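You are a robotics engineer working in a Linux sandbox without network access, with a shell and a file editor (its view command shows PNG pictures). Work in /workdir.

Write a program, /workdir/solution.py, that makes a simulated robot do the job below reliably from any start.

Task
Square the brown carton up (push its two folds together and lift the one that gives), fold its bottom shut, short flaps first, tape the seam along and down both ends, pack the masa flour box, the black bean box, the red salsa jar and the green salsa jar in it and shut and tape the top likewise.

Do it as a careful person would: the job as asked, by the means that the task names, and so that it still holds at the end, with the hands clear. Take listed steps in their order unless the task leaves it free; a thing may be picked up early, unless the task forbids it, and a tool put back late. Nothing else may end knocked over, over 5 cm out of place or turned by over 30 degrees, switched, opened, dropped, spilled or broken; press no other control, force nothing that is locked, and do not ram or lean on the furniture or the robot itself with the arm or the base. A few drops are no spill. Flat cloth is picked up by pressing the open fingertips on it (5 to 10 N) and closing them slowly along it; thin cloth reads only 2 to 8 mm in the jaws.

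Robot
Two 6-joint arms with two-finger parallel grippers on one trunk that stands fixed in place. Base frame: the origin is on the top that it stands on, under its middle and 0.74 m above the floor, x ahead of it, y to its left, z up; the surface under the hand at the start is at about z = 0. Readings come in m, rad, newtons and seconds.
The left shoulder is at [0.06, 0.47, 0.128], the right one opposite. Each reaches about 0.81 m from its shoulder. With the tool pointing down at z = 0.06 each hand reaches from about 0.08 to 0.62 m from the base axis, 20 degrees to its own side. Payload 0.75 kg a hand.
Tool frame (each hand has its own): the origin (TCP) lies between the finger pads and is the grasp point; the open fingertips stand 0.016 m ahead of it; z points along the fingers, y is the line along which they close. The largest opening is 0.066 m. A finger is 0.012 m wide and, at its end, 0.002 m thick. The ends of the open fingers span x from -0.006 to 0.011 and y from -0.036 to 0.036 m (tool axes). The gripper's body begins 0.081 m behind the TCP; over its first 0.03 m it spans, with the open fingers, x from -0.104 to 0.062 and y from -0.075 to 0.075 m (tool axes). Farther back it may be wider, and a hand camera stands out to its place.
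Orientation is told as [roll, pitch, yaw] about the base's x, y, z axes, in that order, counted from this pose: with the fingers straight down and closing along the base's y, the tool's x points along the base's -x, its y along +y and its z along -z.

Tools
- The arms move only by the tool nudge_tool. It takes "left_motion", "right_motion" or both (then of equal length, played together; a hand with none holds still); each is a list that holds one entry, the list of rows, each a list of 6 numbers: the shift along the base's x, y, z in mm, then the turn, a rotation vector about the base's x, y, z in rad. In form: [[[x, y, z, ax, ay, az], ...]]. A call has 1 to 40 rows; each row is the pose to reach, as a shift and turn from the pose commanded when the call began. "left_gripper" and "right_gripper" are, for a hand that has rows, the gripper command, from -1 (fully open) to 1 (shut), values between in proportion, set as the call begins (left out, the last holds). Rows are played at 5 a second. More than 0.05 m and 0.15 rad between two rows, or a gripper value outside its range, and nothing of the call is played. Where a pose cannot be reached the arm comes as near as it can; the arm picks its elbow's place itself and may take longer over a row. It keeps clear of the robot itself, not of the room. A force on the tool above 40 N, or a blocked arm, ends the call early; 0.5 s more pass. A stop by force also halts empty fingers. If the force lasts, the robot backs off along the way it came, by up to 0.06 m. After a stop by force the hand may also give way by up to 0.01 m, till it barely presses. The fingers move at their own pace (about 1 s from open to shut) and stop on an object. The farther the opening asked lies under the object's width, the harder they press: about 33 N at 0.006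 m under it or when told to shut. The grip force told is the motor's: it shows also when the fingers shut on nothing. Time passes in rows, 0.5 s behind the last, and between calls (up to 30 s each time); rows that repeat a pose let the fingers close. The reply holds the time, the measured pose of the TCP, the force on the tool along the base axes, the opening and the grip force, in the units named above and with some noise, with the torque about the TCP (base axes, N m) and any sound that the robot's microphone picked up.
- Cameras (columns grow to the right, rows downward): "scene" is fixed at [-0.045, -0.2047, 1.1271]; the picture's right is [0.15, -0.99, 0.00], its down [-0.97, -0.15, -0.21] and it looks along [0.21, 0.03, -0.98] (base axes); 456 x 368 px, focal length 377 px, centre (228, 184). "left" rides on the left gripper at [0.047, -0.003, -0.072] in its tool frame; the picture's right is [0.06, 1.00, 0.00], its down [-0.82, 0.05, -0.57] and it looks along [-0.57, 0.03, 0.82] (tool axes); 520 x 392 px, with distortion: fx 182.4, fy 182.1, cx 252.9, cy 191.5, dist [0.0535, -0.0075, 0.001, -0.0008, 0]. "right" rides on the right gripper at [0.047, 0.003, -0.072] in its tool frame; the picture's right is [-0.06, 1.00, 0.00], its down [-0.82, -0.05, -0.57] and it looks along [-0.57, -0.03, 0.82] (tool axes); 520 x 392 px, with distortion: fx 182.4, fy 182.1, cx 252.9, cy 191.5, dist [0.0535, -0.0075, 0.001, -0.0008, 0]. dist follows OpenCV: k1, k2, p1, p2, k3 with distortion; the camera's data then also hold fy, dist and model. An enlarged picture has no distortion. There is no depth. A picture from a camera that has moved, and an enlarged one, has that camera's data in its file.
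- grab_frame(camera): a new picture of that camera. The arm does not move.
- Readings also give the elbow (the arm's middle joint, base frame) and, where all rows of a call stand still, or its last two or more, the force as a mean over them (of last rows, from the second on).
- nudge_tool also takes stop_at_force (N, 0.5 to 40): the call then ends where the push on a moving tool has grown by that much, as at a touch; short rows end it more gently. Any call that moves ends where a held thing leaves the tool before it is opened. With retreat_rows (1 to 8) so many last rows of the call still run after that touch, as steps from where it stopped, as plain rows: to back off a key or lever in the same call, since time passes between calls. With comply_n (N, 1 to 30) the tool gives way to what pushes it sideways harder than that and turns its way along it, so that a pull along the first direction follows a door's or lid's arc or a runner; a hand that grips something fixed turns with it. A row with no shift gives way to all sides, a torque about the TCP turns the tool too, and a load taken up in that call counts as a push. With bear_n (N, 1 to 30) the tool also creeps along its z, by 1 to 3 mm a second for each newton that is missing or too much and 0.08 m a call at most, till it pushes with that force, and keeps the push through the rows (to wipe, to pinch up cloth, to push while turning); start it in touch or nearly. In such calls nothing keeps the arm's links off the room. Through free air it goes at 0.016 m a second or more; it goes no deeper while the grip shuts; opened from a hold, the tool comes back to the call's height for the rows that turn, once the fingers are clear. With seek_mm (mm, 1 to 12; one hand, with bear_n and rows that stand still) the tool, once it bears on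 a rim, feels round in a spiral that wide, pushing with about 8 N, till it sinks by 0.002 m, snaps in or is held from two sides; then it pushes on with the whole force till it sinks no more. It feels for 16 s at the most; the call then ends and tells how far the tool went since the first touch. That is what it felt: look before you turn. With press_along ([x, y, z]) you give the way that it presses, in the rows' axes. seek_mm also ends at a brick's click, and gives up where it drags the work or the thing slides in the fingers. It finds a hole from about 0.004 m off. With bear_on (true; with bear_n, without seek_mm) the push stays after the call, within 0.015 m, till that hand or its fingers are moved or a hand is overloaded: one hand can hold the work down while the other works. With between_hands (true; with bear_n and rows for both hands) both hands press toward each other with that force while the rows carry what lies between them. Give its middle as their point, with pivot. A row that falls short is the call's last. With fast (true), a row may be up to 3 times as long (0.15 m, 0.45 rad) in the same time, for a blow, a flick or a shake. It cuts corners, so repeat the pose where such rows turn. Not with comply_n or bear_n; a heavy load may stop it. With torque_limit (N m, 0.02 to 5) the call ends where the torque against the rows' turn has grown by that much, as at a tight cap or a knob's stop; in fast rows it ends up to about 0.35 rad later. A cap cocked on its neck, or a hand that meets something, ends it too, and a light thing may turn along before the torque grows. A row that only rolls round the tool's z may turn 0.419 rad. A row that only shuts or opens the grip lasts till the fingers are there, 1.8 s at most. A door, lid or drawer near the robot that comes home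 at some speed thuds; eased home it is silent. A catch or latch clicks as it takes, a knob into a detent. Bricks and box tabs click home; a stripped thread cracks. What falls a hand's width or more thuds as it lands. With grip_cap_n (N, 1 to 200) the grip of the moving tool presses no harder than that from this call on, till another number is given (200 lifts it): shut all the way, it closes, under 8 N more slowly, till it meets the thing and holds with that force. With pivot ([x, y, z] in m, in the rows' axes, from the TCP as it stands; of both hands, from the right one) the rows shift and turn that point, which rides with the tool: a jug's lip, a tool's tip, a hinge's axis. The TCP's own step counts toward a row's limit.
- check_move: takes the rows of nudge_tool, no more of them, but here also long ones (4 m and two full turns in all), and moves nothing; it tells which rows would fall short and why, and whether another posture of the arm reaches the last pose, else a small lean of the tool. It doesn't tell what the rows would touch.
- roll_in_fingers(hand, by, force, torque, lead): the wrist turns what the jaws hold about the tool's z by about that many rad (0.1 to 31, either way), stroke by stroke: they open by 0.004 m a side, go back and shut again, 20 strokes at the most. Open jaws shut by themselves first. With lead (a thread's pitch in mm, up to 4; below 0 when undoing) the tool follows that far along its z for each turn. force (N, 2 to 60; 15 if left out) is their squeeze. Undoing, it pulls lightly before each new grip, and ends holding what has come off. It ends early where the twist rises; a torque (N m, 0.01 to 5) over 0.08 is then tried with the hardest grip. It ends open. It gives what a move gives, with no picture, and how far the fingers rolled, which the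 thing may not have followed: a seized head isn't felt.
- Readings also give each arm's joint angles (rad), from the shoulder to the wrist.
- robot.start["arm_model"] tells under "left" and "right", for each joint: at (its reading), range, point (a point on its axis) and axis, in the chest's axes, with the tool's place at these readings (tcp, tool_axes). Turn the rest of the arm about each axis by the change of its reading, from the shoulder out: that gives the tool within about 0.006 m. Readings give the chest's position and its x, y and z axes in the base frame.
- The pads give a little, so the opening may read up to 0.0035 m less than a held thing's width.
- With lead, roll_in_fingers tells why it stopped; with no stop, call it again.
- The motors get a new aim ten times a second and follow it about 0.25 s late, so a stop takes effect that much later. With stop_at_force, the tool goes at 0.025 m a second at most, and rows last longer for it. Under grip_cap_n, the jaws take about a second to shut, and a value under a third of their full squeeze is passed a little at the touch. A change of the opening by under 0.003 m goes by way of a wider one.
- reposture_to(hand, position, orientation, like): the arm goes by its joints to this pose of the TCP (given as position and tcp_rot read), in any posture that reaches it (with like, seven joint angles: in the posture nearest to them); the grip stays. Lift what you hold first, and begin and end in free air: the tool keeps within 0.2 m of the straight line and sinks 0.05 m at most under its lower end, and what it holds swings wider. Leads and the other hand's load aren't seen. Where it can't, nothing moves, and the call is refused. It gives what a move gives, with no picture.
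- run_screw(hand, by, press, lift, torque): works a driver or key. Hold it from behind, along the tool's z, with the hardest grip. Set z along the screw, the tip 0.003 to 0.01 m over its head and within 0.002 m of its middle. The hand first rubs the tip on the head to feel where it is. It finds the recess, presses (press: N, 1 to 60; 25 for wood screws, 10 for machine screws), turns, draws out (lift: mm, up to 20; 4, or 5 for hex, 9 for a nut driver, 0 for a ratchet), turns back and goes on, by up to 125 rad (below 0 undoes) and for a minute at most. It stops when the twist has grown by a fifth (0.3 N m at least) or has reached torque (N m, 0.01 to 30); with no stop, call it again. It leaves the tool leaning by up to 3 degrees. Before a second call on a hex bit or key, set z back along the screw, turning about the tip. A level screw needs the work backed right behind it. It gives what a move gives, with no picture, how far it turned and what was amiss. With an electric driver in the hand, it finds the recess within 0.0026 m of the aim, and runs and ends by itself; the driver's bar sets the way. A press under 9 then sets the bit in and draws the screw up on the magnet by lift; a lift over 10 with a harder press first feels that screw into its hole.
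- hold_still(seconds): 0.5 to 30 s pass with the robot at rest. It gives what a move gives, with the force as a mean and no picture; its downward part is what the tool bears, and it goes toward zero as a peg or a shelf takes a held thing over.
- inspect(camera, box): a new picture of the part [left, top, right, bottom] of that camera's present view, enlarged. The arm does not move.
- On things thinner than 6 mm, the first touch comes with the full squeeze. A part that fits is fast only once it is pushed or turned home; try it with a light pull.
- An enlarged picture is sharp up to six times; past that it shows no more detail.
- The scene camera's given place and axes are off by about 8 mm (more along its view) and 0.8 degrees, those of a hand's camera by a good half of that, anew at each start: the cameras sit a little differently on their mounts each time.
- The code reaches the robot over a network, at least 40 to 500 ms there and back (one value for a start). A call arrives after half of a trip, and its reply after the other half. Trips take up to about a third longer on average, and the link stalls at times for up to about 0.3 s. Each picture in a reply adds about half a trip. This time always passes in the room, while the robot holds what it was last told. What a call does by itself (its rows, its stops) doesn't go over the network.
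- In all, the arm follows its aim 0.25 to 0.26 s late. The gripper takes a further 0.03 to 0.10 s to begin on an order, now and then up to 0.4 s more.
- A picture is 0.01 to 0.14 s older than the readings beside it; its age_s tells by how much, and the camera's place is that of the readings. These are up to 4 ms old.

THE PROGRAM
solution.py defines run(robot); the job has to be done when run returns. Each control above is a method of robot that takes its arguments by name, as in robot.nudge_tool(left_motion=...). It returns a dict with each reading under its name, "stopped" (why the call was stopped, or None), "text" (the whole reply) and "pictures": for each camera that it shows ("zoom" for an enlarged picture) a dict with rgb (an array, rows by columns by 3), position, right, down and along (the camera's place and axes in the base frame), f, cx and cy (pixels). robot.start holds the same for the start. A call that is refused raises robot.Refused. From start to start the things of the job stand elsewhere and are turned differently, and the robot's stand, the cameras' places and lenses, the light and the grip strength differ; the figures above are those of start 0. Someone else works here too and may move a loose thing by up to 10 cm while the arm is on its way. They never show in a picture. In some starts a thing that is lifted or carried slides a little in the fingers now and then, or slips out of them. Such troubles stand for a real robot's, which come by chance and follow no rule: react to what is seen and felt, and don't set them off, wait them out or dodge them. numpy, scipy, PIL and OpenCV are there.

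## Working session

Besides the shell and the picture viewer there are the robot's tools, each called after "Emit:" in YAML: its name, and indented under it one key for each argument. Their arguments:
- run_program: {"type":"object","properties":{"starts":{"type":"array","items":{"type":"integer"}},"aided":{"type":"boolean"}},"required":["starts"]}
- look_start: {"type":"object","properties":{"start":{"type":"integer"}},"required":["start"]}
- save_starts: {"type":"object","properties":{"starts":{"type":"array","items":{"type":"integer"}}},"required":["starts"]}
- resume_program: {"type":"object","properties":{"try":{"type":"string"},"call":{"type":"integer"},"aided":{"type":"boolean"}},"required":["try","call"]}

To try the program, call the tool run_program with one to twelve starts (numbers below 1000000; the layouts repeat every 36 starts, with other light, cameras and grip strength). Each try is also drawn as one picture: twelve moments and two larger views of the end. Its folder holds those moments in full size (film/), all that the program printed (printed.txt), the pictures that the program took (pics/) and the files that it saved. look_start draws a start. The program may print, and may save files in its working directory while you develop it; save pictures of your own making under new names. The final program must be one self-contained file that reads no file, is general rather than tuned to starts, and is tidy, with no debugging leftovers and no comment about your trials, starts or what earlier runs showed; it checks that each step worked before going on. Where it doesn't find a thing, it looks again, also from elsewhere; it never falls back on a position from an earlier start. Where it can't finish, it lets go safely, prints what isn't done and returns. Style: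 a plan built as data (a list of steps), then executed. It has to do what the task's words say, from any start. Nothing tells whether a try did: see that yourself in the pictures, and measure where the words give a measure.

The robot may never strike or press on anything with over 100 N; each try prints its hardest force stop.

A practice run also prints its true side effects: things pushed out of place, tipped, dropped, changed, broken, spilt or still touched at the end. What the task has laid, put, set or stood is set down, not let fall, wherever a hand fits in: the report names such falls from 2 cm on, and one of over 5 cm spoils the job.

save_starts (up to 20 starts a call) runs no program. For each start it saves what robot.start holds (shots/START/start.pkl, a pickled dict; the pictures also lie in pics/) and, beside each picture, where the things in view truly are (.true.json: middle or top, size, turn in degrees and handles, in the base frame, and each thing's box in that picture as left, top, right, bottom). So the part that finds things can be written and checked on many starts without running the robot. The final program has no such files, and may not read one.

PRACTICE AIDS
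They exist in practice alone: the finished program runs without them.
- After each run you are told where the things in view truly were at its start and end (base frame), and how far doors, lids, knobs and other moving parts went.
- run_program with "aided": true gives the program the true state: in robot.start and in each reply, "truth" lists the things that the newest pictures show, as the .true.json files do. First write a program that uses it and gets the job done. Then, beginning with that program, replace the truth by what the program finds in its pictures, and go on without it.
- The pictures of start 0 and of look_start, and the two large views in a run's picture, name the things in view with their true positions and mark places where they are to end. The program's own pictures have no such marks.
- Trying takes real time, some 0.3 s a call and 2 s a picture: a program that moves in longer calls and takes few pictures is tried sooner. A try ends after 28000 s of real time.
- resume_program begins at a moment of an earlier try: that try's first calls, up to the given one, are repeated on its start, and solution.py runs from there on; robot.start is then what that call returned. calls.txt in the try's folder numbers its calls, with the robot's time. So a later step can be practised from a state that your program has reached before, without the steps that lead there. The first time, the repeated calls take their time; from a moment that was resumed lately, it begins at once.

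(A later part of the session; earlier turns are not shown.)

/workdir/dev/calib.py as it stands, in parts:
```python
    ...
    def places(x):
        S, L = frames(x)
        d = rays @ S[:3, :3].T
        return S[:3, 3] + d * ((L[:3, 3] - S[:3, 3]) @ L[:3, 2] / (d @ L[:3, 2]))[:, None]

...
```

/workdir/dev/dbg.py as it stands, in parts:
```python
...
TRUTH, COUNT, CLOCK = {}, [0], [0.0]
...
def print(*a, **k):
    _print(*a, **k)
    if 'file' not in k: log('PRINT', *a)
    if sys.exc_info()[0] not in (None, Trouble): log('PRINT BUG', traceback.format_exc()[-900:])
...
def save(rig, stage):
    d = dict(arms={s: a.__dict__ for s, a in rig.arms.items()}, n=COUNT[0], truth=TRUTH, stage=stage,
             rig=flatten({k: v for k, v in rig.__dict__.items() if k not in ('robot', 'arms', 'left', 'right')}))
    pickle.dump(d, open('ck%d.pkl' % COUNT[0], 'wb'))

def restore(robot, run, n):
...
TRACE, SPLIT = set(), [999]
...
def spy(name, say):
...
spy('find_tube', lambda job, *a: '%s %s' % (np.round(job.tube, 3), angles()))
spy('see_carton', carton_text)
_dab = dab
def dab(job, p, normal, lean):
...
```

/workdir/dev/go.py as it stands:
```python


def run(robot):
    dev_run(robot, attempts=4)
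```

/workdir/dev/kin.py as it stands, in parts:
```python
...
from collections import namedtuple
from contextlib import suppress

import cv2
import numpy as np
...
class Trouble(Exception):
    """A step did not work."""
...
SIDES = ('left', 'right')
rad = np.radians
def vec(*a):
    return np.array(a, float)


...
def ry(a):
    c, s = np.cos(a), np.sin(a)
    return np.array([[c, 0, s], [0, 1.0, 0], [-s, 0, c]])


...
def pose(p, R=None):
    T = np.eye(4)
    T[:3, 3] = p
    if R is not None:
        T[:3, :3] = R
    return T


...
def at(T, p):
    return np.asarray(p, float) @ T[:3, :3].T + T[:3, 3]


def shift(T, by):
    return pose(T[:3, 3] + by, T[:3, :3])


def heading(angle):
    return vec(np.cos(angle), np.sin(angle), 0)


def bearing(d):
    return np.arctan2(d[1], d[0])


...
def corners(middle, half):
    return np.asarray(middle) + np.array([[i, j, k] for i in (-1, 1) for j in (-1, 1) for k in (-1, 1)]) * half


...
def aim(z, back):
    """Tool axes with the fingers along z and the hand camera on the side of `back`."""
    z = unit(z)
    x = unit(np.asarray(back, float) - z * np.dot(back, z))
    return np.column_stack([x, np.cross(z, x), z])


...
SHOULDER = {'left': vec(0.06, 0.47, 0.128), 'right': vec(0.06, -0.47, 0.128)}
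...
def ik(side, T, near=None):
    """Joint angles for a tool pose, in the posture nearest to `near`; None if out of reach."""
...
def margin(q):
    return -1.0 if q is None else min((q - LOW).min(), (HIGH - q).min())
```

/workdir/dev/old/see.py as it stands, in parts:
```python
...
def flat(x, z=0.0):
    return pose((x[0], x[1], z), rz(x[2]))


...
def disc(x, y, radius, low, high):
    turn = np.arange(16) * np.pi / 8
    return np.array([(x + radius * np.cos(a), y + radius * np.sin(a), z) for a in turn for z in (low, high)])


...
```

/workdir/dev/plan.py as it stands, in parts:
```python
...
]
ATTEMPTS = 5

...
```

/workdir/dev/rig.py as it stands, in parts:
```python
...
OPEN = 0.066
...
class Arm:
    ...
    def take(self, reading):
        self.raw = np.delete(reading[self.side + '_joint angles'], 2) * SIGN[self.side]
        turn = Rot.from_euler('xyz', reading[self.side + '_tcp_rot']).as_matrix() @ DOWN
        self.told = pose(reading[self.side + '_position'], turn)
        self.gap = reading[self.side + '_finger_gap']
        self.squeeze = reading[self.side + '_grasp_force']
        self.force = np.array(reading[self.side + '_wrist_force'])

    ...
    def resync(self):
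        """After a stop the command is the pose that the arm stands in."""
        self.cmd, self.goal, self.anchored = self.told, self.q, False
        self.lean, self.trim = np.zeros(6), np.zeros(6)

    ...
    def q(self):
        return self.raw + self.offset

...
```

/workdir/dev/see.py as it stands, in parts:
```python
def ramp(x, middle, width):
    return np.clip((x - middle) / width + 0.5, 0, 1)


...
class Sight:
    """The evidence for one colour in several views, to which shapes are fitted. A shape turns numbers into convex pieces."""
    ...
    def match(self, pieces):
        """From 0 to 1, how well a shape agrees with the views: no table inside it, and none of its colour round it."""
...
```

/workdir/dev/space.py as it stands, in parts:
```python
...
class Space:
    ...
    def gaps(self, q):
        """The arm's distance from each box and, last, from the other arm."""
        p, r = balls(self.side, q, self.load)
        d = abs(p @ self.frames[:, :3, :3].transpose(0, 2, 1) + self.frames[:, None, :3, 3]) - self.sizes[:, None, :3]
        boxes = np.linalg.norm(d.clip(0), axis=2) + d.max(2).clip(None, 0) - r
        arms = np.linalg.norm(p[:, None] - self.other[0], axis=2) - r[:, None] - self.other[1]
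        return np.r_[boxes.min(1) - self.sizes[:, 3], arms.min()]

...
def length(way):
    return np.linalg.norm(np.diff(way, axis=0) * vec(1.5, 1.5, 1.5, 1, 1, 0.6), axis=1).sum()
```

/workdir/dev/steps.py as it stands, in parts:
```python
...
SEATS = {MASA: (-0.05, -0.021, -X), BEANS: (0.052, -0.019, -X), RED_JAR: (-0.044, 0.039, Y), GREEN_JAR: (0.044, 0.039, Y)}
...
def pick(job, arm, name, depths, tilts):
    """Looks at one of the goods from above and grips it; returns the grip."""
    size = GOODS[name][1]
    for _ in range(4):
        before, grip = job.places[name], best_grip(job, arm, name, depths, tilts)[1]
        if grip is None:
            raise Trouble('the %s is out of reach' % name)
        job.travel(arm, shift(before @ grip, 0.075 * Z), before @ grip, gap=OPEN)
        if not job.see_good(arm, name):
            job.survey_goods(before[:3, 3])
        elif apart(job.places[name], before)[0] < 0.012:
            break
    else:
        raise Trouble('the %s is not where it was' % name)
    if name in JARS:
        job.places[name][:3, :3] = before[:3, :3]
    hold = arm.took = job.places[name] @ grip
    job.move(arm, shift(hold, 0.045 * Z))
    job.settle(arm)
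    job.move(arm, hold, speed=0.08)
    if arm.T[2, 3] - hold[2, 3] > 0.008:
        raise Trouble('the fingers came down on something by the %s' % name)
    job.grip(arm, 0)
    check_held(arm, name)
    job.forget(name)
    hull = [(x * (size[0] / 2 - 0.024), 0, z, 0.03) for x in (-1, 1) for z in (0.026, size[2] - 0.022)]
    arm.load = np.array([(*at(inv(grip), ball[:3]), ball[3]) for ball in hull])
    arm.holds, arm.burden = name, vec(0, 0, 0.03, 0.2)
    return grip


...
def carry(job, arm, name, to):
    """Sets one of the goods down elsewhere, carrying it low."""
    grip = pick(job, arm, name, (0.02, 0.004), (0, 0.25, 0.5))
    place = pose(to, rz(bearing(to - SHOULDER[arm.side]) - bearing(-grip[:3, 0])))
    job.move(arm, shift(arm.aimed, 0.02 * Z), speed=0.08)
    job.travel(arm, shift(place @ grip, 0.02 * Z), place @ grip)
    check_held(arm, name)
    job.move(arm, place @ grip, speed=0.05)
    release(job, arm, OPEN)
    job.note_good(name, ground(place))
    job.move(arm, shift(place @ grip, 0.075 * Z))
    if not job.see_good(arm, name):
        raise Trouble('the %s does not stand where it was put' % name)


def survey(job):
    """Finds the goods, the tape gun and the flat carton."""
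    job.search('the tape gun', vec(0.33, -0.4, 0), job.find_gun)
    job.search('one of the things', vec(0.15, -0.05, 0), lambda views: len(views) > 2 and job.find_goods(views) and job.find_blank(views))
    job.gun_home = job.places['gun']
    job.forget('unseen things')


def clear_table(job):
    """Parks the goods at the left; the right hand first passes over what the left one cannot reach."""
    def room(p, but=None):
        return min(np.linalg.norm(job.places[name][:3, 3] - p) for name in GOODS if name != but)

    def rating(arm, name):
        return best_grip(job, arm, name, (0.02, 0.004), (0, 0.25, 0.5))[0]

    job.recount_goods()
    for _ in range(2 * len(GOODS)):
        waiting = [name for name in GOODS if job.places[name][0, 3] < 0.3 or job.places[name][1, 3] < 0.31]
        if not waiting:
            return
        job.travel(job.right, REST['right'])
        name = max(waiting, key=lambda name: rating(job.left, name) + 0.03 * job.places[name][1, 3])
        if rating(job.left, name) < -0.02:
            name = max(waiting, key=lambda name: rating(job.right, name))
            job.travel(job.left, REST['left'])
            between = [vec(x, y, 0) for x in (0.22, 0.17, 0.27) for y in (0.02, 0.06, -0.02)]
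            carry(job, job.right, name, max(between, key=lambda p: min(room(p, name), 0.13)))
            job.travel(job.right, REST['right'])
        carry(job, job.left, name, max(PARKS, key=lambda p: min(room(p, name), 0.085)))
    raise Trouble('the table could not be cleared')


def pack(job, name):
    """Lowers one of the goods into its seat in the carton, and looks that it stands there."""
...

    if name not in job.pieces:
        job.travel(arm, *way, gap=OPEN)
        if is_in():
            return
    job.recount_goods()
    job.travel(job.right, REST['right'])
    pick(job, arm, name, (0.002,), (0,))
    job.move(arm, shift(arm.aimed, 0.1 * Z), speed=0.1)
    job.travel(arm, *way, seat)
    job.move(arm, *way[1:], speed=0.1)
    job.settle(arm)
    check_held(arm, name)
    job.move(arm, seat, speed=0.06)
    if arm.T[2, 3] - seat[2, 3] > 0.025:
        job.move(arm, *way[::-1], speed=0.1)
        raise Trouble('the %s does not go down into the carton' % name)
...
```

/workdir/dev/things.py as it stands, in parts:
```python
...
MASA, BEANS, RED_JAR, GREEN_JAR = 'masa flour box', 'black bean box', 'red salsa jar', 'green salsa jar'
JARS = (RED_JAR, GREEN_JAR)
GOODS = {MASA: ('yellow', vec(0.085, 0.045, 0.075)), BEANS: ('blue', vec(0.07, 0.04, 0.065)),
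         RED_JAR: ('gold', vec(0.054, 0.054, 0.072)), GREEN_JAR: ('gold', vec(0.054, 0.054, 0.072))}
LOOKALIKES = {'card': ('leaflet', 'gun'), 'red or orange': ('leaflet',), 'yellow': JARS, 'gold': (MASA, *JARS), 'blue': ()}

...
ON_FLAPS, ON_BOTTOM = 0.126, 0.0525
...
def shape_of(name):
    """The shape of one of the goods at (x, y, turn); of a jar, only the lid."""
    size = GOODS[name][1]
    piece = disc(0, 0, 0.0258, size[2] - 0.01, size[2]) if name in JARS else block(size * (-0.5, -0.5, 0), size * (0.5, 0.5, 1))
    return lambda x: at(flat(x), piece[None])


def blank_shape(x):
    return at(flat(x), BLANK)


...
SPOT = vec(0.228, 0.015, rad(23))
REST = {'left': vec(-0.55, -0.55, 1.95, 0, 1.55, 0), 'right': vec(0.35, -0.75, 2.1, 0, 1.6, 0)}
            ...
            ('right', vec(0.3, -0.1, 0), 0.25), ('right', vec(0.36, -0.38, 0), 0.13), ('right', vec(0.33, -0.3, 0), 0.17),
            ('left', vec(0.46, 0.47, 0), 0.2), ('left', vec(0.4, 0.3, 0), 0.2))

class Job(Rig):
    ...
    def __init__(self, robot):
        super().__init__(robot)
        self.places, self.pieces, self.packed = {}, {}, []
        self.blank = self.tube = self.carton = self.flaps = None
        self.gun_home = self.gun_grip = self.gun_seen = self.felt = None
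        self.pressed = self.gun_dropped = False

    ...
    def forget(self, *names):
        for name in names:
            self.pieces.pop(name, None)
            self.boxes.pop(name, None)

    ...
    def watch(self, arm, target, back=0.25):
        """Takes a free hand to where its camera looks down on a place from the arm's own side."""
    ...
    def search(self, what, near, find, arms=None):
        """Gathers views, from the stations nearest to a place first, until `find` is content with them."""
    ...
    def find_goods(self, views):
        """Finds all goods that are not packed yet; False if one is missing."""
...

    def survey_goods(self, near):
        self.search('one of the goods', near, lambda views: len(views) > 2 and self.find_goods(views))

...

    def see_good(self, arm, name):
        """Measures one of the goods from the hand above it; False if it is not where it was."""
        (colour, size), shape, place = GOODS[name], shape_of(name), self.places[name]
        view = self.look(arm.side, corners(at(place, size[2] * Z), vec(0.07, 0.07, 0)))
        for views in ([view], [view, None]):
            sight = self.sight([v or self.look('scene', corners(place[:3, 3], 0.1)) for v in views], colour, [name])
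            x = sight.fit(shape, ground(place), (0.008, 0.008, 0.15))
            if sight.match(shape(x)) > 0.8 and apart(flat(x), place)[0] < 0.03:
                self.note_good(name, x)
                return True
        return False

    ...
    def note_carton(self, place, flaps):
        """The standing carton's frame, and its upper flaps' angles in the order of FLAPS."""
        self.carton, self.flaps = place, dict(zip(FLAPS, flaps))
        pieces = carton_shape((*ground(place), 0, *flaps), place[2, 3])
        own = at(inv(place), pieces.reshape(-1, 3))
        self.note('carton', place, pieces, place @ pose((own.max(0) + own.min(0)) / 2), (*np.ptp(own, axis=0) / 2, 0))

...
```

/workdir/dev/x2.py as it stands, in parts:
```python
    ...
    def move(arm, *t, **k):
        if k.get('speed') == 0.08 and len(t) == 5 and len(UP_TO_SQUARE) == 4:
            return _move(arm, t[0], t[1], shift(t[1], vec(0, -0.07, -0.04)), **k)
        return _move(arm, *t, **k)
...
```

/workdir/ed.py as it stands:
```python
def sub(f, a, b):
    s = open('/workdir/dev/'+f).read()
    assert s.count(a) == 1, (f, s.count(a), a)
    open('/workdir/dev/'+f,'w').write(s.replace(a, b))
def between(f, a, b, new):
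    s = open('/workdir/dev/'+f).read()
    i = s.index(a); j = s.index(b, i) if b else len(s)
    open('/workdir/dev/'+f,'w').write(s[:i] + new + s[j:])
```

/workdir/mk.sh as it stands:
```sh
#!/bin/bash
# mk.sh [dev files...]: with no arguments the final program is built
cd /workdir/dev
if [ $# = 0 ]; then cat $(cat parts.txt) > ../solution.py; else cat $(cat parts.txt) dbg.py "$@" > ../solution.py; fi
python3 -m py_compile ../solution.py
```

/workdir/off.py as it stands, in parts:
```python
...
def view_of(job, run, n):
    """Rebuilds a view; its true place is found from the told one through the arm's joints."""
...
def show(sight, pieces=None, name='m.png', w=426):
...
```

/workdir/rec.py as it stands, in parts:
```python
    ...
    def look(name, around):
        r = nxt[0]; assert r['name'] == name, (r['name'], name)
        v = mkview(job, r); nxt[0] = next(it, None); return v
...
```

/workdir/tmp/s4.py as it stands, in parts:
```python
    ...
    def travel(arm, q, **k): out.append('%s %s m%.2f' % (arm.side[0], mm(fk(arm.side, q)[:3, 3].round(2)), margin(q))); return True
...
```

View /workdir/tmp/m.png

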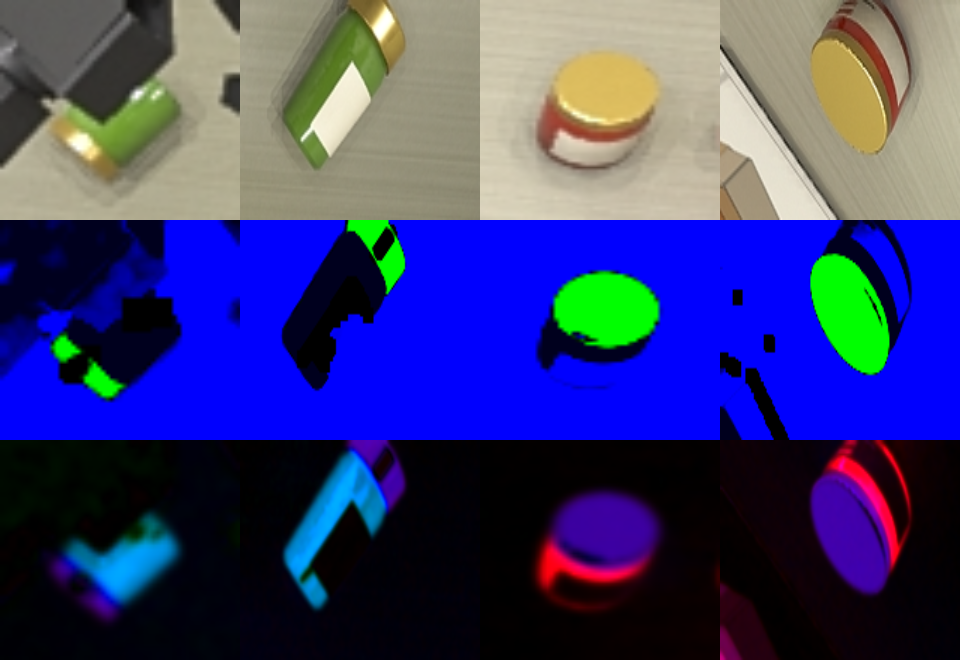

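```bash
cd /workdir; cat > tmp/p.py <<'E'
import sys; sys.path.insert(0,'/workdir')
from ed import *
sub('see.py', """    'red or orange':""", """    'green': lambda u, v: ramp(-u, 0.12, 0.08) * ramp(v, 0.2, 0.12),
    'red or orange':""")
open('/workdir/dev/see.py','a').write('''

class JarSight(Sight):
    """The evidence for a jar, whose pieces are its body and its lid. Its label is as pale as the table."""

    def __init__(self, views, salsa, lookalikes):
        super().__init__(views, salsa, lookalikes)
        self.lid = Sight(views, 'gold', lookalikes)
        self.lid.maps = [m.clip(-0.2) for m in self.lid.maps]
        self.maps = [np.maximum(*pair) for pair in zip(self.maps, self.lid.maps)]

    def score(self, pieces):
        return super().score(pieces) + self.lid.score(pieces[1:])
''')
sub('things.py', """LOOKALIKES = {""", """JAR = np.array([disc(0, 0, 0.027, 0, 0.062), disc(0, 0, 0.0258, 0.062, 0.072)])
LOOKALIKES = {""")
sub('things.py', "piece = disc(0, 0, 0.0258, size[2] - 0.01, size[2]) if name", "piece = JAR[1] if name")
sub('things.py', """def blank_shape(x):""", """def fallen_shape(x):
    \"\"\"A jar that lies with its middle at (x, y) and its lid toward a bearing.\"\"\"
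    return at(flat(x, 0.027) @ pose(-0.036 * X, ry(np.pi / 2)), JAR)


def blank_shape(x):""")
sub('things.py', "('left', vec(0.4, 0.3, 0), 0.2))", "('left', vec(0.4, 0.3, 0), 0.2), ('left', vec(0.36, 0.64, 0), 0.13))")
sub('things.py', "self.blank = self.tube = self.carton = self.flaps = None", "self.blank = self.tube = self.carton = self.flaps = self.fallen = None")
between('things.py', "    def survey_goods(self, near):", "    def see_good(self, arm, name):", '''    def find_fallen(self, views, name):
        """Finds a jar that lies on its side."""
        sight = JarSight(views, 'red' if name == RED_JAR else 'green', self.pieces.values())
        for x in sight.search(fallen_shape, 0.04, 0.06, np.arange(12) * np.pi / 6):
            if sight.match(fallen_shape(x)) > 0.6:
                self.fallen, self.boxes[name] = x, (flat(x, 0.027), vec(0.014, 0, 0, 0.027))
                return True
        return False

''')
sub('steps.py', """            job.survey_goods(before[:3, 3])
""", """            job.forget(name)
            recount_goods(job)
""")
sub('steps.py', """    size = GOODS[name][1]
    for _ in range(4):
        before, grip""", """    for _ in range(4):
        before, grip""")
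sub('steps.py', """    hold = arm.took = job.places[name] @ grip
""", """    take_hold(job, arm, name, job.places[name] @ grip, grip)
    return grip


def take_hold(job, arm, name, hold, grip):
    \"\"\"Lowers the open hand to a pose and shuts it; `grip` is that pose in the frame of what it takes.\"\"\"
    size, arm.took = GOODS[name][1], hold
""")
sub('steps.py', """name, vec(0, 0, 0.03, 0.2)
    return grip
""", """name, vec(0, 0, 0.03, 0.2)
""")
sub('steps.py', """    job.travel(arm, shift(place @ grip, 0.02 * Z), place @ grip)
""", """    set_down(job, arm, name, place, grip)


def set_down(job, arm, name, place, grip):
    \"\"\"Stands what a hand holds on the table, and looks that it stays there.\"\"\"
    job.travel(arm, shift(place @ grip, 0.02 * Z), place @ grip)
""")
sub('steps.py', """def survey(job):""", '''def righting_grip(job, arm, name):
    """The roomiest slanted hold on the fallen jar, the same in the jar's frame, and where the jar is to stand."""
    middle, lid = vec(*job.fallen[:2], 0.027), heading(job.fallen[2])
    place = flat((*middle[:2], bearing(middle - SHOULDER[arm.side])))
    space, options = job.space(arm, [name]), []
    for tilt in rad((45, 32, 20)):
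        for side in (1, -1):
            hold = pose(middle, aim(-Z * np.cos(tilt) - lid * np.sin(tilt), side * lid))
            grip = pose(0.036 * Z, aim(X * np.cos(tilt) - Z * np.sin(tilt), side * Z))
            joints = [ik(arm.side, shift(T, up * Z)) for T in (hold, place @ grip) for up in (0, 0.075)]
            if min(margin(q) for q in joints) > 0.1:
                options.append((min(0.008, *(space.gaps(q).min() for q in joints)) + 0.001 * tilt, hold, grip, place))
    if not options:
        raise Trouble('the fallen %s is out of reach' % name)
    return max(options, key=lambda option: option[0])[1:]


def stand_jar(job, name):
    """Finds a jar that has fallen over, grips it from the side of its lid, and turns it upright."""
    job.search('the ' + name, job.places[name][:3, 3], lambda views: len(views) > 2 and job.find_fallen(views, name))
    arm = job.left if job.fallen[1] > 0 else job.right
    job.watch(arm, vec(*job.fallen[:2], 0), 0.08)
    if not job.find_fallen([job.look(arm.side, corners(vec(*job.fallen[:2], 0), vec(0.1, 0.1, 0)))], name):
        raise Trouble('the fallen %s is not where it was' % name)
    hold, grip, place = righting_grip(job, arm, name)
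    job.travel(arm, shift(hold, 0.075 * Z), hold, gap=OPEN)
    take_hold(job, arm, name, hold, grip)
    job.move(arm, shift(hold, 0.035 * Z), speed=0.06)
    set_down(job, arm, name, place, grip)


def recount_goods(job):
    """Looks for the goods anew if one of them has been lost."""
    for name in GOODS:
        try:
            if name not in job.pieces:
                job.search('the ' + name, job.places[name][:3, 3], lambda views: len(views) > 2 and job.find_goods(views))
        except Trouble:
            if name not in JARS:
                raise
            stand_jar(job, name)


def survey(job):''')
s=open('/workdir/dev/steps.py').read().replace('job.recount_goods()','recount_goods(job)').replace("shift(arm.aimed, 0.1 * Z), speed=0.1)","shift(arm.aimed, 0.1 * Z), speed=0.06)"); open('/workdir/dev/steps.py','w').write(s)
sub('dbg.py', "spy('see_carton', carton_text)", "spy('see_carton', carton_text)\nspy('find_fallen', lambda job, v, n: '%s TRUE %s' % (np.round(job.fallen, 3), TRUTH.get(n, {}).get('centre')))")
E
python3 tmp/p.py; grep -n "def see_good" -B3 dev/things.py | head; cat > tmp/a.py <<'E'
exec(open('/workdir/off.py').read())
job,_=restore(None,'095_start23',233)
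job.forget(*GOODS); job.note_carton(flat(SPOT,ON_BOTTOM),(-16,-16,-40,-40))
views=[view_of(job,'093_start23',n) for n in (693,695,698)]
job.find_fallen(views,GREEN_JAR)
show(JarSight(views,'green',job.pieces.values()),fallen_shape(job.fallen))
job.find_fallen(views,RED_JAR)
for s in SIDES: job.arms[s].goal=REST[s]
job.forget('carton')
for p in ((0.35,0.65),(0.45,0.68),(0.5,0.45),(0.37,0.45),(0.3,0.2),(0.2,0.02),(0.35,0.02),(0.3,-0.1)):
    out=''
    for a in np.arange(12)*np.pi/6:
        job.fallen=vec(*p,a)
        try: h,g,pl=righting_grip(job,job.left if p[1]>0 else job.right,GREEN_JAR); out+=' %2d%s'%(round(np.degrees(np.arccos(-h[2,2]))),'+' if g[2,0]>0 else '-')
        except Trouble: out+='  x '
    print(p,out)
E
python3 tmp/a.py
```

```text
179-                return True
180-        return False
181-
182:    def see_good(self, arm, name):
[233 0s] SEE find_fallen True [0.98] cpu 1.1 [0.343 0.659 2.62 ] TRUE [0.402, 0.635, 0.036]
[233 0s] SEE find_fallen True [0.74] cpu 0.3 [0.297 0.659 0.677] TRUE [0.423, 0.345, 0.036]
(0.35, 0.65)  45- 45- 45- 20- 32- 45- 45-  x  20- 32- 45- 45-
(0.45, 0.68)  32- 32- 32- 45- 45- 45- 20-  x  45- 45- 45- 45-
(0.5, 0.45)  32- 32- 45- 45- 45- 45- 45- 45- 45- 45- 45- 32-
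(0.37, 0.45)  45- 45- 45- 45- 45- 45- 45- 45- 45- 45- 45- 45-
(0.3, 0.2)  45- 45- 45- 45- 45- 45- 45- 45- 45- 45- 45- 45-
(0.2, 0.02)  45- 45- 45- 45- 45- 45- 32- 45- 32- 20- 20- 32-
(0.35, 0.02)  20- 45- 45- 45- 45- 45- 45- 45- 20-  x   x   x 
(0.3, -0.1)  32- 32- 32- 32- 45- 45- 45- 45- 45- 32- 45- 45-
```

View /workdir/tmp/m.png

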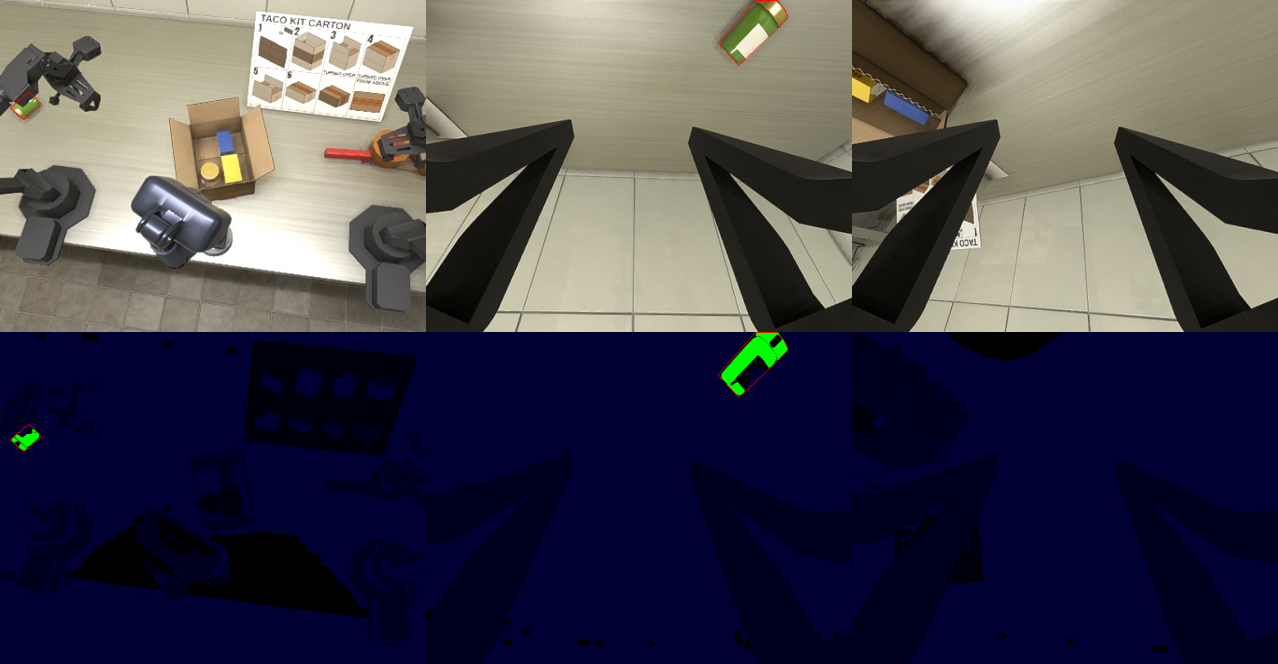

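```bash
cd /workdir; cat > tmp/p.py <<'E'
import sys; sys.path.insert(0,'/workdir')
from ed import *
sub('things.py', "sight.match(fallen_shape(x)) > 0.6", "sight.match(fallen_shape(x)) > 0.78")
between('steps.py', "    place = flat((*middle[:2], bearing(middle - SHOULDER[arm.side])))", "    if not options:", '''    space, options = job.space(arm, [name]), []
    for tilt, side, turn in product(rad((45, 32, 20)), (1, -1), (0, 0.7, -0.7)):
        hold = pose(middle, aim(-Z * np.cos(tilt) - lid * np.sin(tilt), side * lid))
        grip = pose(0.036 * Z, aim(X * np.cos(tilt) - Z * np.sin(tilt), side * Z))
        place = flat((*middle[:2], bearing(middle - SHOULDER[arm.side]) + turn))
        joints = [ik(arm.side, shift(T, up * Z)) for T in (hold, place @ grip) for up in (0, 0.075)]
        if min(margin(q) for q in joints) > 0.1 and min(abs(q[4]) for q in joints) > 0.3:
            room = min(0.008, *(space.gaps(q).min() for q in joints))
            options.append((room - 0.0005 * length(joints), hold, grip, place))
''')
sub('kin.py', "from contextlib import suppress\n", "from contextlib import suppress\nfrom itertools import product\n")
E
python3 tmp/p.py; python3 tmp/a.py | tail -8
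cat > dev/x1.py <<'E'


def run(robot):
    job, _ = restore(robot, '095_start23', 233)
    COUNT[0] = 631
    for a in job.arms.values():
        a.take(robot.start); a.resync()
    job.note_carton(flat((0.231, 0.014, rad(17)), ON_BOTTOM), (-16, -16, -40, -40))
    job.forget(*GOODS)
    for n in (MASA, BEANS, RED_JAR):
        job.packed.append(n); job.pieces[n] = shape_of(n)((*at(job.carton, (*SEATS[n][:2], 0))[:2], 0.3))
    save(job, 15)
    TRACE.update({'set_down'}); SPLIT[0] = 8
    pack(job, GREEN_JAR)
E
./mk.sh x1.py
```

```text
(0.35, 0.65)  45- 45- 45- 45- 45- 45+ 45+ 20+ 45+ 45+ 45- 45-
(0.45, 0.68)  32- 32- 32- 45- 45- 45+ 45+ 20+ 45+ 45+ 45- 45-
(0.5, 0.45)  32- 32- 45- 45- 45+ 45+ 20+ 45+ 45+ 45- 45- 32-
(0.37, 0.45)  45- 45- 45- 45+ 45+ 45+ 20+ 45+ 45+ 45- 45- 45-
(0.3, 0.2)  45- 45- 45+ 45+ 20- 45+ 45+ 45+ 45- 45- 45- 45-
(0.2, 0.02)  45- 45- 45+ 32- 32- 45+ 32- 45- 32- 20- 20- 32-
(0.35, 0.02)  20- 45- 45+ 45+ 32+ 45+ 45+ 45- 20-  x   x   x 
(0.3, -0.1)  45+ 32- 32- 32- 45- 45- 45+ 45+ 20+ 45+ 45- 45-
```

Emit:
resume_program:
  try: "093_start23"
  call: 629
  aided: true

```text
start 23: the program crashed; ended at 1220 s after 67 calls; force stops 3, the hardest at 51 N; side effects: green salsa jar was let fall 4 cm into its place; picture: runs/096_start23/film.png
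truly, at the start (base frame, m): masa flour box middle [0.137, 0.013, 0.038], turned 31.0 degrees; brown carton inside top [0.045, -0.287, 0.079], turned -101.0 degrees; black bean box middle [0.139, -0.089, 0.033], turned -150.0 degrees; red salsa jar middle [0.307, -0.211, 0.036], turned -4.0 degrees; green salsa jar middle [0.287, 0.089, 0.036], turned 101.0 degrees; red tape gun middle [0.332, -0.431, 0.029], turned -88.0 degrees; carton leaflet middle [0.546, -0.244, 0.133], turned -90.0 degrees; brown carton back top flap middle [0.148, -0.459, 0.011], turned to 0.0 degrees (shut 90.0, open 0.0); brown carton front top flap middle [0.176, -0.311, 0.002], turned to 0.0 degrees (shut 90.0, open 0.0); brown carton left top flap middle [0.178, -0.281, 0.008], turned to 0.0 degrees (shut 90.0, open 0.0); brown carton back wall middle [0.06, -0.442, 0.011], turned to 178.0 degrees (shut 90.0, open 0.0); brown carton left wall middle [0.094, -0.265, 0.008], turned to 2.0 degrees (shut 90.0, open 0.0)
truly, at the end (base frame, m): brown carton middle [0.254, -0.06, 0.052], turned -163.0 degrees; masa flour box middle [0.193, -0.021, 0.045], turned -163.0 degrees; brown carton inside top [0.231, 0.014, 0.008], turned -163.0 degrees; black bean box middle [0.281, 0.01, 0.04], turned 18.0 degrees; red salsa jar middle [0.179, 0.038, 0.043], turned 24.0 degrees; green salsa jar middle [0.35, 0.645, 0.036], turned 3.0 degrees; red tape gun middle [0.33, -0.434, 0.029], turned -86.0 degrees; brown carton front top flap middle [0.261, -0.083, 0.132], turned to -39.7 degrees (shut 90.0, open 0.0); carton leaflet middle [0.546, -0.244, 0.133], turned -90.0 degrees; brown carton right top flap middle [0.117, -0.022, 0.136], turned to -16.3 degrees (shut 90.0, open 0.0); brown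 carton right wall middle [0.127, -0.019, 0.052], turned to 88.9 degrees (shut 90.0, open 0.0)
truly, parts that move: brown carton back top flap turns from 90 (shut) to 0 (open) degrees: 0 at the start, -81.2 to 4.1 on the way, -39.3 at the end; brown carton front top flap turns from 90 (shut) to 0 (open) degrees: 0 at the start, -81.7 to 2.2 on the way, -39.7 at the end; brown carton left top flap turns from 90 (shut) to 0 (open) degrees: 0 at the start, -37 to 0 on the way, -15.6 at the end; brown carton back wall turns from 90 (shut) to 0 (open) degrees: 178 at the start, 45 to 178 on the way, 91.1 at the end; brown carton left wall turns from 90 (shut) to 0 (open) degrees: 2 at the start, 2 to 135 on the way, 88.9 at the end; brown carton back bottom flap turns from 90 (shut) to 0 (open) degrees: 0 at the start, -0.3 to 90.7 on the way, 90.1 at the end; brown carton front bottom flap turns from 90 (shut) to 0 (open) degrees: 0 at the start, -0.3 to 90.3 on the way, 90.2 at the end; brown carton left bottom flap turns from 90 (shut) to 0 (open) degrees: 0 at the start, 0 to 105.9 on the way, 89.8 at the end
Traceback (most recent call last):
  File "solution.py", line 2314, in run
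    pack(job, GREEN_JAR)
    ~~~~^^^^^^^^^^^^^^^^
  File "solution.py", line 1443, in pack
    job.move(arm, shift(arm.aimed, 0.1 * Z), speed=0.06)
    ~~~~~~~~^^^^^^^^^^^^^^^^^^^^^^^^^^^^^^^^^^^^^^^^^^^^
  File "solution.py", line 593, in move
    self.play({arm: arm.solve(path_of(arm.aimed, targets, speed, spin))})
    ~~~~~~~~~^^^^^^^^^^^^^^^^^^^^^^^^^^^^^^^^^^^^^^^^^^^^^^^^^^^^^^^^^^^^
  File "solution.py", line 2192, in _checked
    return _play(self, joints, gaps)
  File "solution.py", line 590, in play
    raise Trouble('a move ended early (%s)' % (reply['stopped'] or 'out of reach'))
<run_path>.Trouble: a move ended early (stopped in row 9 (left hand): the held thing left the tool; the commanded pose is now the measured one)
```

```bash
cd /workdir; grep -vE "search/|find_goods" runs/096_start23/log.txt | sed 's/     / /; s/, / /g' | cut -c1-175 | tail -28
```

```text
[677 1188s] recount_goods/stand_jar/travel L [0.343 0.658 0.101] err [-0.4 -0.4 -0.7] F [1.6 -0.1 3.2] gap 66.0
[677 1188s]    ~~ stand_jar/take_hold/move left {'green salsa jar': 0}
[678 1189s] stand_jar/take_hold/move L [0.343 0.657 0.073] err [-0.6 -1.2 0.7] F [0.3 0.4 3.2] gap 66.0
[678 1189s]    ~~ stand_jar/take_hold/settle left {'green salsa jar': 0}
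[679 1190s] stand_jar/take_hold/settle L [0.343 0.657 0.071] err [-0.4 -0.8 -0.7] F [-0.3 -2.7 2.7] gap 66.0
[679 1190s]    ~~ stand_jar/take_hold/move left {'green salsa jar': -30}
[680 1191s] stand_jar/take_hold/move L [0.343 0.658 0.028] err [-0.3 0.3 0.8] F [1.1 1.0 2.2] gap 66.0
[680 1191s]    ~~ stand_jar/take_hold/grip left {'green salsa jar': -25}
[681 1193s] stand_jar/take_hold/grip L [0.343 0.658 0.027] err [-0.6 0.2 -0.4] F [1.1 0.0 2.3] gap 52.5
[682 1194s] recount_goods/stand_jar/move L [0.343 0.66 0.063] err [-0.6 1.8 0.6] F [0.6 0.5 -7.4] gap 52.5
[683 1201s] stand_jar/set_down/travel L [0.343 0.657 0.054] err [-0.4 -1.1 -1.9] F [1.4 -0.3 0.2] gap 52.5
[683 1201s]    ~~ stand_jar/set_down/move left {'table': -4}
[684 1202s] stand_jar/set_down/move L [0.343 0.657 0.036] err [-0.4 -1.2 0.4] F [-0.4 -0.5 4.5] gap 52.5
[685 1202s] TRACE [229.0 13.0 52.0 17.4] frontT=-40 rightT=-16 rightW=89
[686 1204s] set_down/release/grip L [0.342 0.657 0.034] err [-1.3 -1.2 -1.7] F [0.2 0.5 3.6] gap 66.0
[687 1204s] TRACE [229.0 13.0 52.0 17.4] frontT=-40 rightT=-16 rightW=89
[687 1204s]    ~~ stand_jar/set_down/move left {'green salsa jar': -24}
[688 1205s] stand_jar/set_down/move L [0.343 0.66 0.111] err [-0.9 1.7 -0.1] F [-0.5 0.9 -5.1] gap 66.0
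[689 1205s] TRACE [229.0 13.0 52.0 17.4] frontT=-40 rightT=-16 rightW=89
[690 1205s] SEE see_good True [1.0] cpu 0.1 green [0.344 0.657 0.072] err [-2.8 4.0] 0.0
[691 1210s] pack/pick/travel L [0.344 0.657 0.145] err [0.2 -0.0 0.3] F [-6.3 -3.7 -2.5] gap 66.0
[692 1210s] SEE see_good True [1.0] cpu 0.1 green [0.343 0.656 0.227] err [-4.3 3.4] 0.0
[693 1212s] pick/take_hold/move L [0.342 0.656 0.114] err [-0.9 -0.6 -1.2] F [-1.0 -1.9 1.5] gap 66.0
[694 1213s] pick/take_hold/settle L [0.345 0.656 0.116] err [2.0 -0.3 0.6] F [-3.5 -3.9 -0.8] gap 66.0
[695 1214s] pick/take_hold/settle L [0.343 0.657 0.116] err [0.6 1.0 1.1] F [6.3 3.5 -0.1] gap 66.0
[696 1215s] pick/take_hold/move L [0.342 0.659 0.071] err [-1.0 2.3 1.5] F [1.6 -0.6 3.2] gap 66.0
[697 1217s] pick/take_hold/grip L [0.341 0.659 0.07] err [-1.8 2.5 -0.1] F [0.2 -1.6 3.3] gap 52.9
[698 1220s] _run_code/pack/move L [0.341 0.661 0.164] err [-1.4 4.2 -5.7] F [1.2 0.1 2.4] gap 0.0 !! ['stopped in row 9 (left hand): the held thing left the tool; the commande
```

```bash
cd /workdir; sed -i 's/^ATTEMPTS = 5/ATTEMPTS = 6/' dev/plan.py; sed -i 's/attempts=4/attempts=6/' dev/go.py; ./mk.sh; timeout 500 python3 dry.py 0 2>&1 | tail -4 | cut -c1-200; ./mk.sh go.py
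```

```text
0 calls 507 time 1293 
[0, 59, 73, 147, 286, 301, 411, 510, 523, 670, 684, 720, 780, 813, 852, 899, 953, 1026, 1125, 1138, 1273, 1287]
```

Emit:
run_program:
  starts: [27,108,109,110,111,113,115,116,117,118,119,121]
  aided: true

```text
start 27: the program ran to its end; ended at 1446 s after 753 calls; force stops 0; side effects: none; picture: runs/097_start27/film.png
truly, at the start (base frame, m): masa flour box middle [0.372, -0.17, 0.038], turned -147.0 degrees; black bean box middle [0.18, -0.087, 0.033], turned -16.0 degrees; red salsa jar middle [0.283, 0.004, 0.036], turned 133.0 degrees; green salsa jar middle [0.169, 0.0, 0.036], turned 157.0 degrees; red tape gun middle [0.315, -0.443, 0.029], turned -86.0 degrees; carton leaflet middle [0.531, -0.3, 0.133], turned -90.0 degrees; brown carton back top flap middle [0.186, -0.395, 0.011], turned to 0.0 degrees (shut 90.0, open 0.0); brown carton back wall middle [0.097, -0.395, 0.011], turned to 178.0 degrees (shut 90.0, open 0.0); brown carton front top flap middle [0.186, -0.245, 0.002], turned to 0.0 degrees (shut 90.0, open 0.0); brown carton left top flap middle [0.182, -0.215, 0.008], turned to 0.0 degrees (shut 90.0, open 0.0); brown carton back bottom flap middle [0.008, -0.395, 0.011], turned to 0.0 degrees (shut 90.0, open 0.0); brown carton left wall middle [0.097, -0.215, 0.008], turned to 2.0 degrees (shut 90.0, open 0.0)
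truly, at the end (base frame, m): brown carton middle [0.197, 0.088, 0.052], turned 22.0 degrees; masa flour box middle [0.261, 0.053, 0.045], turned -157.0 degrees; black bean box middle [0.168, 0.011, 0.04], turned -157.0 degrees; red salsa jar middle [0.28, -0.005, 0.043], turned -43.0 degrees; green salsa jar middle [0.202, -0.04, 0.043], turned -15.0 degrees; red tape gun middle [0.317, -0.455, 0.029], turned -85.0 degrees; brown carton front top flap middle [0.211, 0.053, 0.103], turned to 90.1 degrees (shut 90.0, open 0.0); brown carton right top flap middle [0.29, 0.043, 0.099], turned to 90.0 degrees (shut 90.0, open 0.0); carton leaflet middle [0.531, -0.3, 0.133], turned -90.0 degrees; brown carton right wall middle [0.326, 0.057, 0.052], turned to 88.9 degrees (shut 90.0, open 0.0); brown carton front bottom flap middle [0.211, 0.053, 0.002], turned to 90.0 degrees (shut 90.0, open 0.0); brown carton back top flap middle [0.242, -0.018, 0.103], turned to 90.3 degrees (shut 90.0, open 0.0); brown carton left top flap middle [0.163, -0.007, 0.099], turned to 90.0 degrees (shut 90.0, open 0.0); brown carton right bottom flap middle [0.29, 0.043, 0.005], turned to 89.7 degrees (shut 90.0, open 0.0); brown carton back wall middle [0.256, -0.053, 0.052], turned to 91.1 degrees (shut 90.0, open 0.0); brown carton left wall middle [0.127, -0.022, 0.052], turned to 88.9 degrees (shut 90.0, open 0.0)
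truly, parts that move: brown carton back top flap turns from 90 (shut) to 0 (open) degrees: 0 at the start, -81.6 to 90.3 on the way, 90.3 at the end; brown carton back wall turns from 90 (shut) to 0 (open) degrees: 178 at the start, 45 to 178 on the way, 91.1 at the end; brown carton front top flap turns from 90 (shut) to 0 (open) degrees: 0 at the start, -84.4 to 91 on the way, 90.1 at the end; brown carton left top flap turns from 90 (shut) to 0 (open) degrees: 0 at the start, -41 to 104.2 on the way, 90 at the end; brown carton back bottom flap turns from 90 (shut) to 0 (open) degrees: 0 at the start, 0 to 90.6 on the way, 90 at the end; brown carton left wall turns from 90 (shut) to 0 (open) degrees: 2 at the start, 2 to 135 on the way, 88.9 at the end; brown carton front bottom flap turns from 90 (shut) to 0 (open) degrees: 0 at the start, -0.1 to 90.3 on the way, 90 at the end; brown carton left bottom flap turns from 90 (shut) to 0 (open) degrees: 0 at the start, 0 to 105.2 on the way, 89.7 at the end
Could not pack the masa flour box: a move ended early (stopped in row 9 (left hand): the held thing left the tool; the commanded pose is now the measured one).
Could not shut the top: a finger came down on a short flap.
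ok 753 1445.7

start 108: the program ran to its end; ended at 1548 s after 728 calls; force stops 0; side effects: none; picture: runs/097_start108/film.png
truly, at the start (base frame, m): masa flour box middle [0.235, 0.176, 0.038], turned 149.0 degrees; brown carton inside top [0.012, -0.191, 0.079], turned -89.0 degrees; black bean box middle [0.312, -0.132, 0.033], turned 86.0 degrees; red salsa jar middle [0.41, 0.084, 0.036], turned 130.0 degrees; green salsa jar middle [0.223, -0.033, 0.036], turned 179.0 degrees; red tape gun middle [0.328, -0.435, 0.029], turned -87.0 degrees; brown carton back top flap middle [0.147, -0.339, 0.011], turned to 0.0 degrees (shut 90.0, open 0.0)
truly, at the end (base frame, m): red salsa jar middle [0.286, -0.01, 0.043], turned -78.0 degrees; red tape gun middle [0.329, -0.444, 0.029], turned -85.0 degrees; brown carton front top flap middle [0.218, 0.047, 0.103], turned to 90.0 degrees (shut 90.0, open 0.0); brown carton right top flap middle [0.297, 0.036, 0.099], turned to 90.0 degrees (shut 90.0, open 0.0); brown carton back wall middle [0.263, -0.059, 0.052], turned to 91.2 degrees (shut 90.0, open 0.0); brown carton left top flap middle [0.169, -0.013, 0.099], turned to 90.0 degrees (shut 90.0, open 0.0); brown carton back top flap middle [0.249, -0.024, 0.103], turned to 90.3 degrees (shut 90.0, open 0.0); brown carton left wall middle [0.134, -0.028, 0.052], turned to 88.8 degrees (shut 90.0, open 0.0)
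truly, parts that move: brown carton back top flap turns from 90 (shut) to 0 (open) degrees: 0 at the start, -80.6 to 90.3 on the way, 90.3 at the end; brown carton back wall turns from 90 (shut) to 0 (open) degrees: 178 at the start, 45 to 178 on the way, 91.2 at the end; brown carton front top flap turns from 90 (shut) to 0 (open) degrees: 0 at the start, -83 to 90.8 on the way, 90 at the end; brown carton back bottom flap turns from 90 (shut) to 0 (open) degrees: 0 at the start, 0 to 90.6 on the way, 90 at the end; brown carton left top flap turns from 90 (shut) to 0 (open) degrees: 0 at the start, -39.9 to 104.3 on the way, 90 at the end; brown carton left wall turns from 90 (shut) to 0 (open) degrees: 2 at the start, 2 to 135 on the way, 88.8 at the end; brown carton front bottom flap turns from 90 (shut) to 0 (open) degrees: 0 at the start, 0 to 90.3 on the way, 90 at the end; brown carton left bottom flap turns from 90 (shut) to 0 (open) degrees: 0 at the start, 0 to 105.4 on the way, 89.7 at the end
ok 728 1547.9

start 109: the program ran to its end; ended at 1295 s after 707 calls; force stops 0; side effects: none; picture: runs/097_start109/film.png
truly, at the start (base frame, m): masa flour box middle [0.305, 0.028, 0.038], turned 100.0 degrees; brown carton inside top [0.05, -0.233, 0.079], turned -90.0 degrees; black bean box middle [0.22, -0.069, 0.033], turned -131.0 degrees; red salsa jar middle [0.389, -0.048, 0.036], turned -157.0 degrees; green salsa jar middle [0.091, -0.072, 0.036], turned 159.0 degrees; red tape gun middle [0.324, -0.428, 0.029], turned -88.0 degrees; brown carton back top flap middle [0.184, -0.382, 0.011], turned to 0.0 degrees (shut 90.0, open 0.0); brown carton front top flap middle [0.183, -0.233, 0.002], turned to 0.0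 degrees (shut 90.0, open 0.0); brown carton left top flap middle [0.179, -0.202, 0.008], turned to 0.0 degrees (shut 90.0, open 0.0); brown carton back wall middle [0.095, -0.383, 0.011], turned to 178.0 degrees (shut 90.0, open 0.0); brown carton left wall middle [0.094, -0.203, 0.008], turned to 2.0 degrees (shut 90.0, open 0.0); carton leaflet middle [0.599, -0.258, 0.133], turned -105.0 degrees; brown carton back bottom flap middle [0.006, -0.384, 0.011], turned to 0.0 degrees (shut 90.0, open 0.0); brown carton left bottom flap middle [0.009, -0.204, 0.008], turned to 0.0 degrees (shut 90.0, open 0.0); brown carton front bottom flap middle [0.005, -0.234, 0.002], turned to 0.0 degrees (shut 90.0, open 0.0)
truly, at the end (base frame, m): brown carton middle [0.207, 0.084, 0.052], turned 21.0 degrees; red tape gun middle [0.325, -0.429, 0.029], turned -88.0 degrees; brown carton front top flap middle [0.221, 0.049, 0.103], turned to 90.1 degrees (shut 90.0, open 0.0); brown carton right top flap middle [0.3, 0.038, 0.099], turned to 90.0 degrees (shut 90.0, open 0.0); brown carton back top flap middle [0.252, -0.022, 0.103], turned to 90.3 degrees (shut 90.0, open 0.0); brown carton left top flap middle [0.172, -0.011, 0.099], turned to 90.0 degrees (shut 90.0, open 0.0); brown carton back wall middle [0.266, -0.058, 0.052], turned to 91.2 degrees (shut 90.0, open 0.0); carton leaflet middle [0.599, -0.258, 0.133], turned -105.0 degrees; brown carton left wall middle [0.137, -0.026, 0.052], turned to 88.8 degrees (shut 90.0, open 0.0)
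truly, parts that move: brown carton back top flap turns from 90 (shut) to 0 (open) degrees: 0 at the start, -81.2 to 90.3 on the way, 90.3 at the end; brown carton front top flap turns from 90 (shut) to 0 (open) degrees: 0 at the start, -80.9 to 90.9 on the way, 90.1 at the end; brown carton left top flap turns from 90 (shut) to 0 (open) degrees: 0 at the start, -38.1 to 104.2 on the way, 90 at the end; brown carton back wall turns from 90 (shut) to 0 (open) degrees: 178 at the start, 45 to 178 on the way, 91.2 at the end; brown carton left wall turns from 90 (shut) to 0 (open) degrees: 2 at the start, 2 to 135 on the way, 88.8 at the end; brown carton back bottom flap turns from 90 (shut) to 0 (open) degrees: 0 at the start, -0.1 to 90.7 on the way, 90 at the end; brown carton left bottom flap turns from 90 (shut) to 0 (open) degrees: 0 at the start, 0 to 104.8 on the way, 89.7 at the end; brown carton front bottom flap turns from 90 (shut) to 0 (open) degrees: 0 at the start, -0.1 to 90.3 on the way, 90 at the end
ok 707 1295.0

start 110: the program ran to its end; ended at 1465 s after 746 calls; force stops 0; side effects: none; picture: runs/097_start110/film.png
truly, at the start (base frame, m): masa flour box middle [0.356, -0.048, 0.038], turned 67.0 degrees; brown carton inside top [0.052, -0.245, 0.079], turned -90.0 degrees; black bean box middle [0.381, -0.15, 0.033], turned -171.0 degrees; red salsa jar middle [0.148, 0.049, 0.036], turned -126.0 degrees; green salsa jar middle [0.227, -0.07, 0.036], turned -19.0 degrees; red tape gun middle [0.315, -0.443, 0.029], turned -86.0 degrees; carton leaflet middle [0.531, -0.3, 0.133], turned -90.0 degrees; brown carton back top flap middle [0.186, -0.395, 0.011], turned to 0.0 degrees (shut 90.0, open 0.0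); brown carton front top flap middle [0.186, -0.245, 0.002], turned to 0.0 degrees (shut 90.0, open 0.0); brown carton left top flap middle [0.182, -0.215, 0.008], turned to 0.0 degrees (shut 90.0, open 0.0); brown carton back wall middle [0.097, -0.395, 0.011], turned to 178.0 degrees (shut 90.0, open 0.0); brown carton left wall middle [0.097, -0.215, 0.008], turned to 2.0 degrees (shut 90.0, open 0.0)
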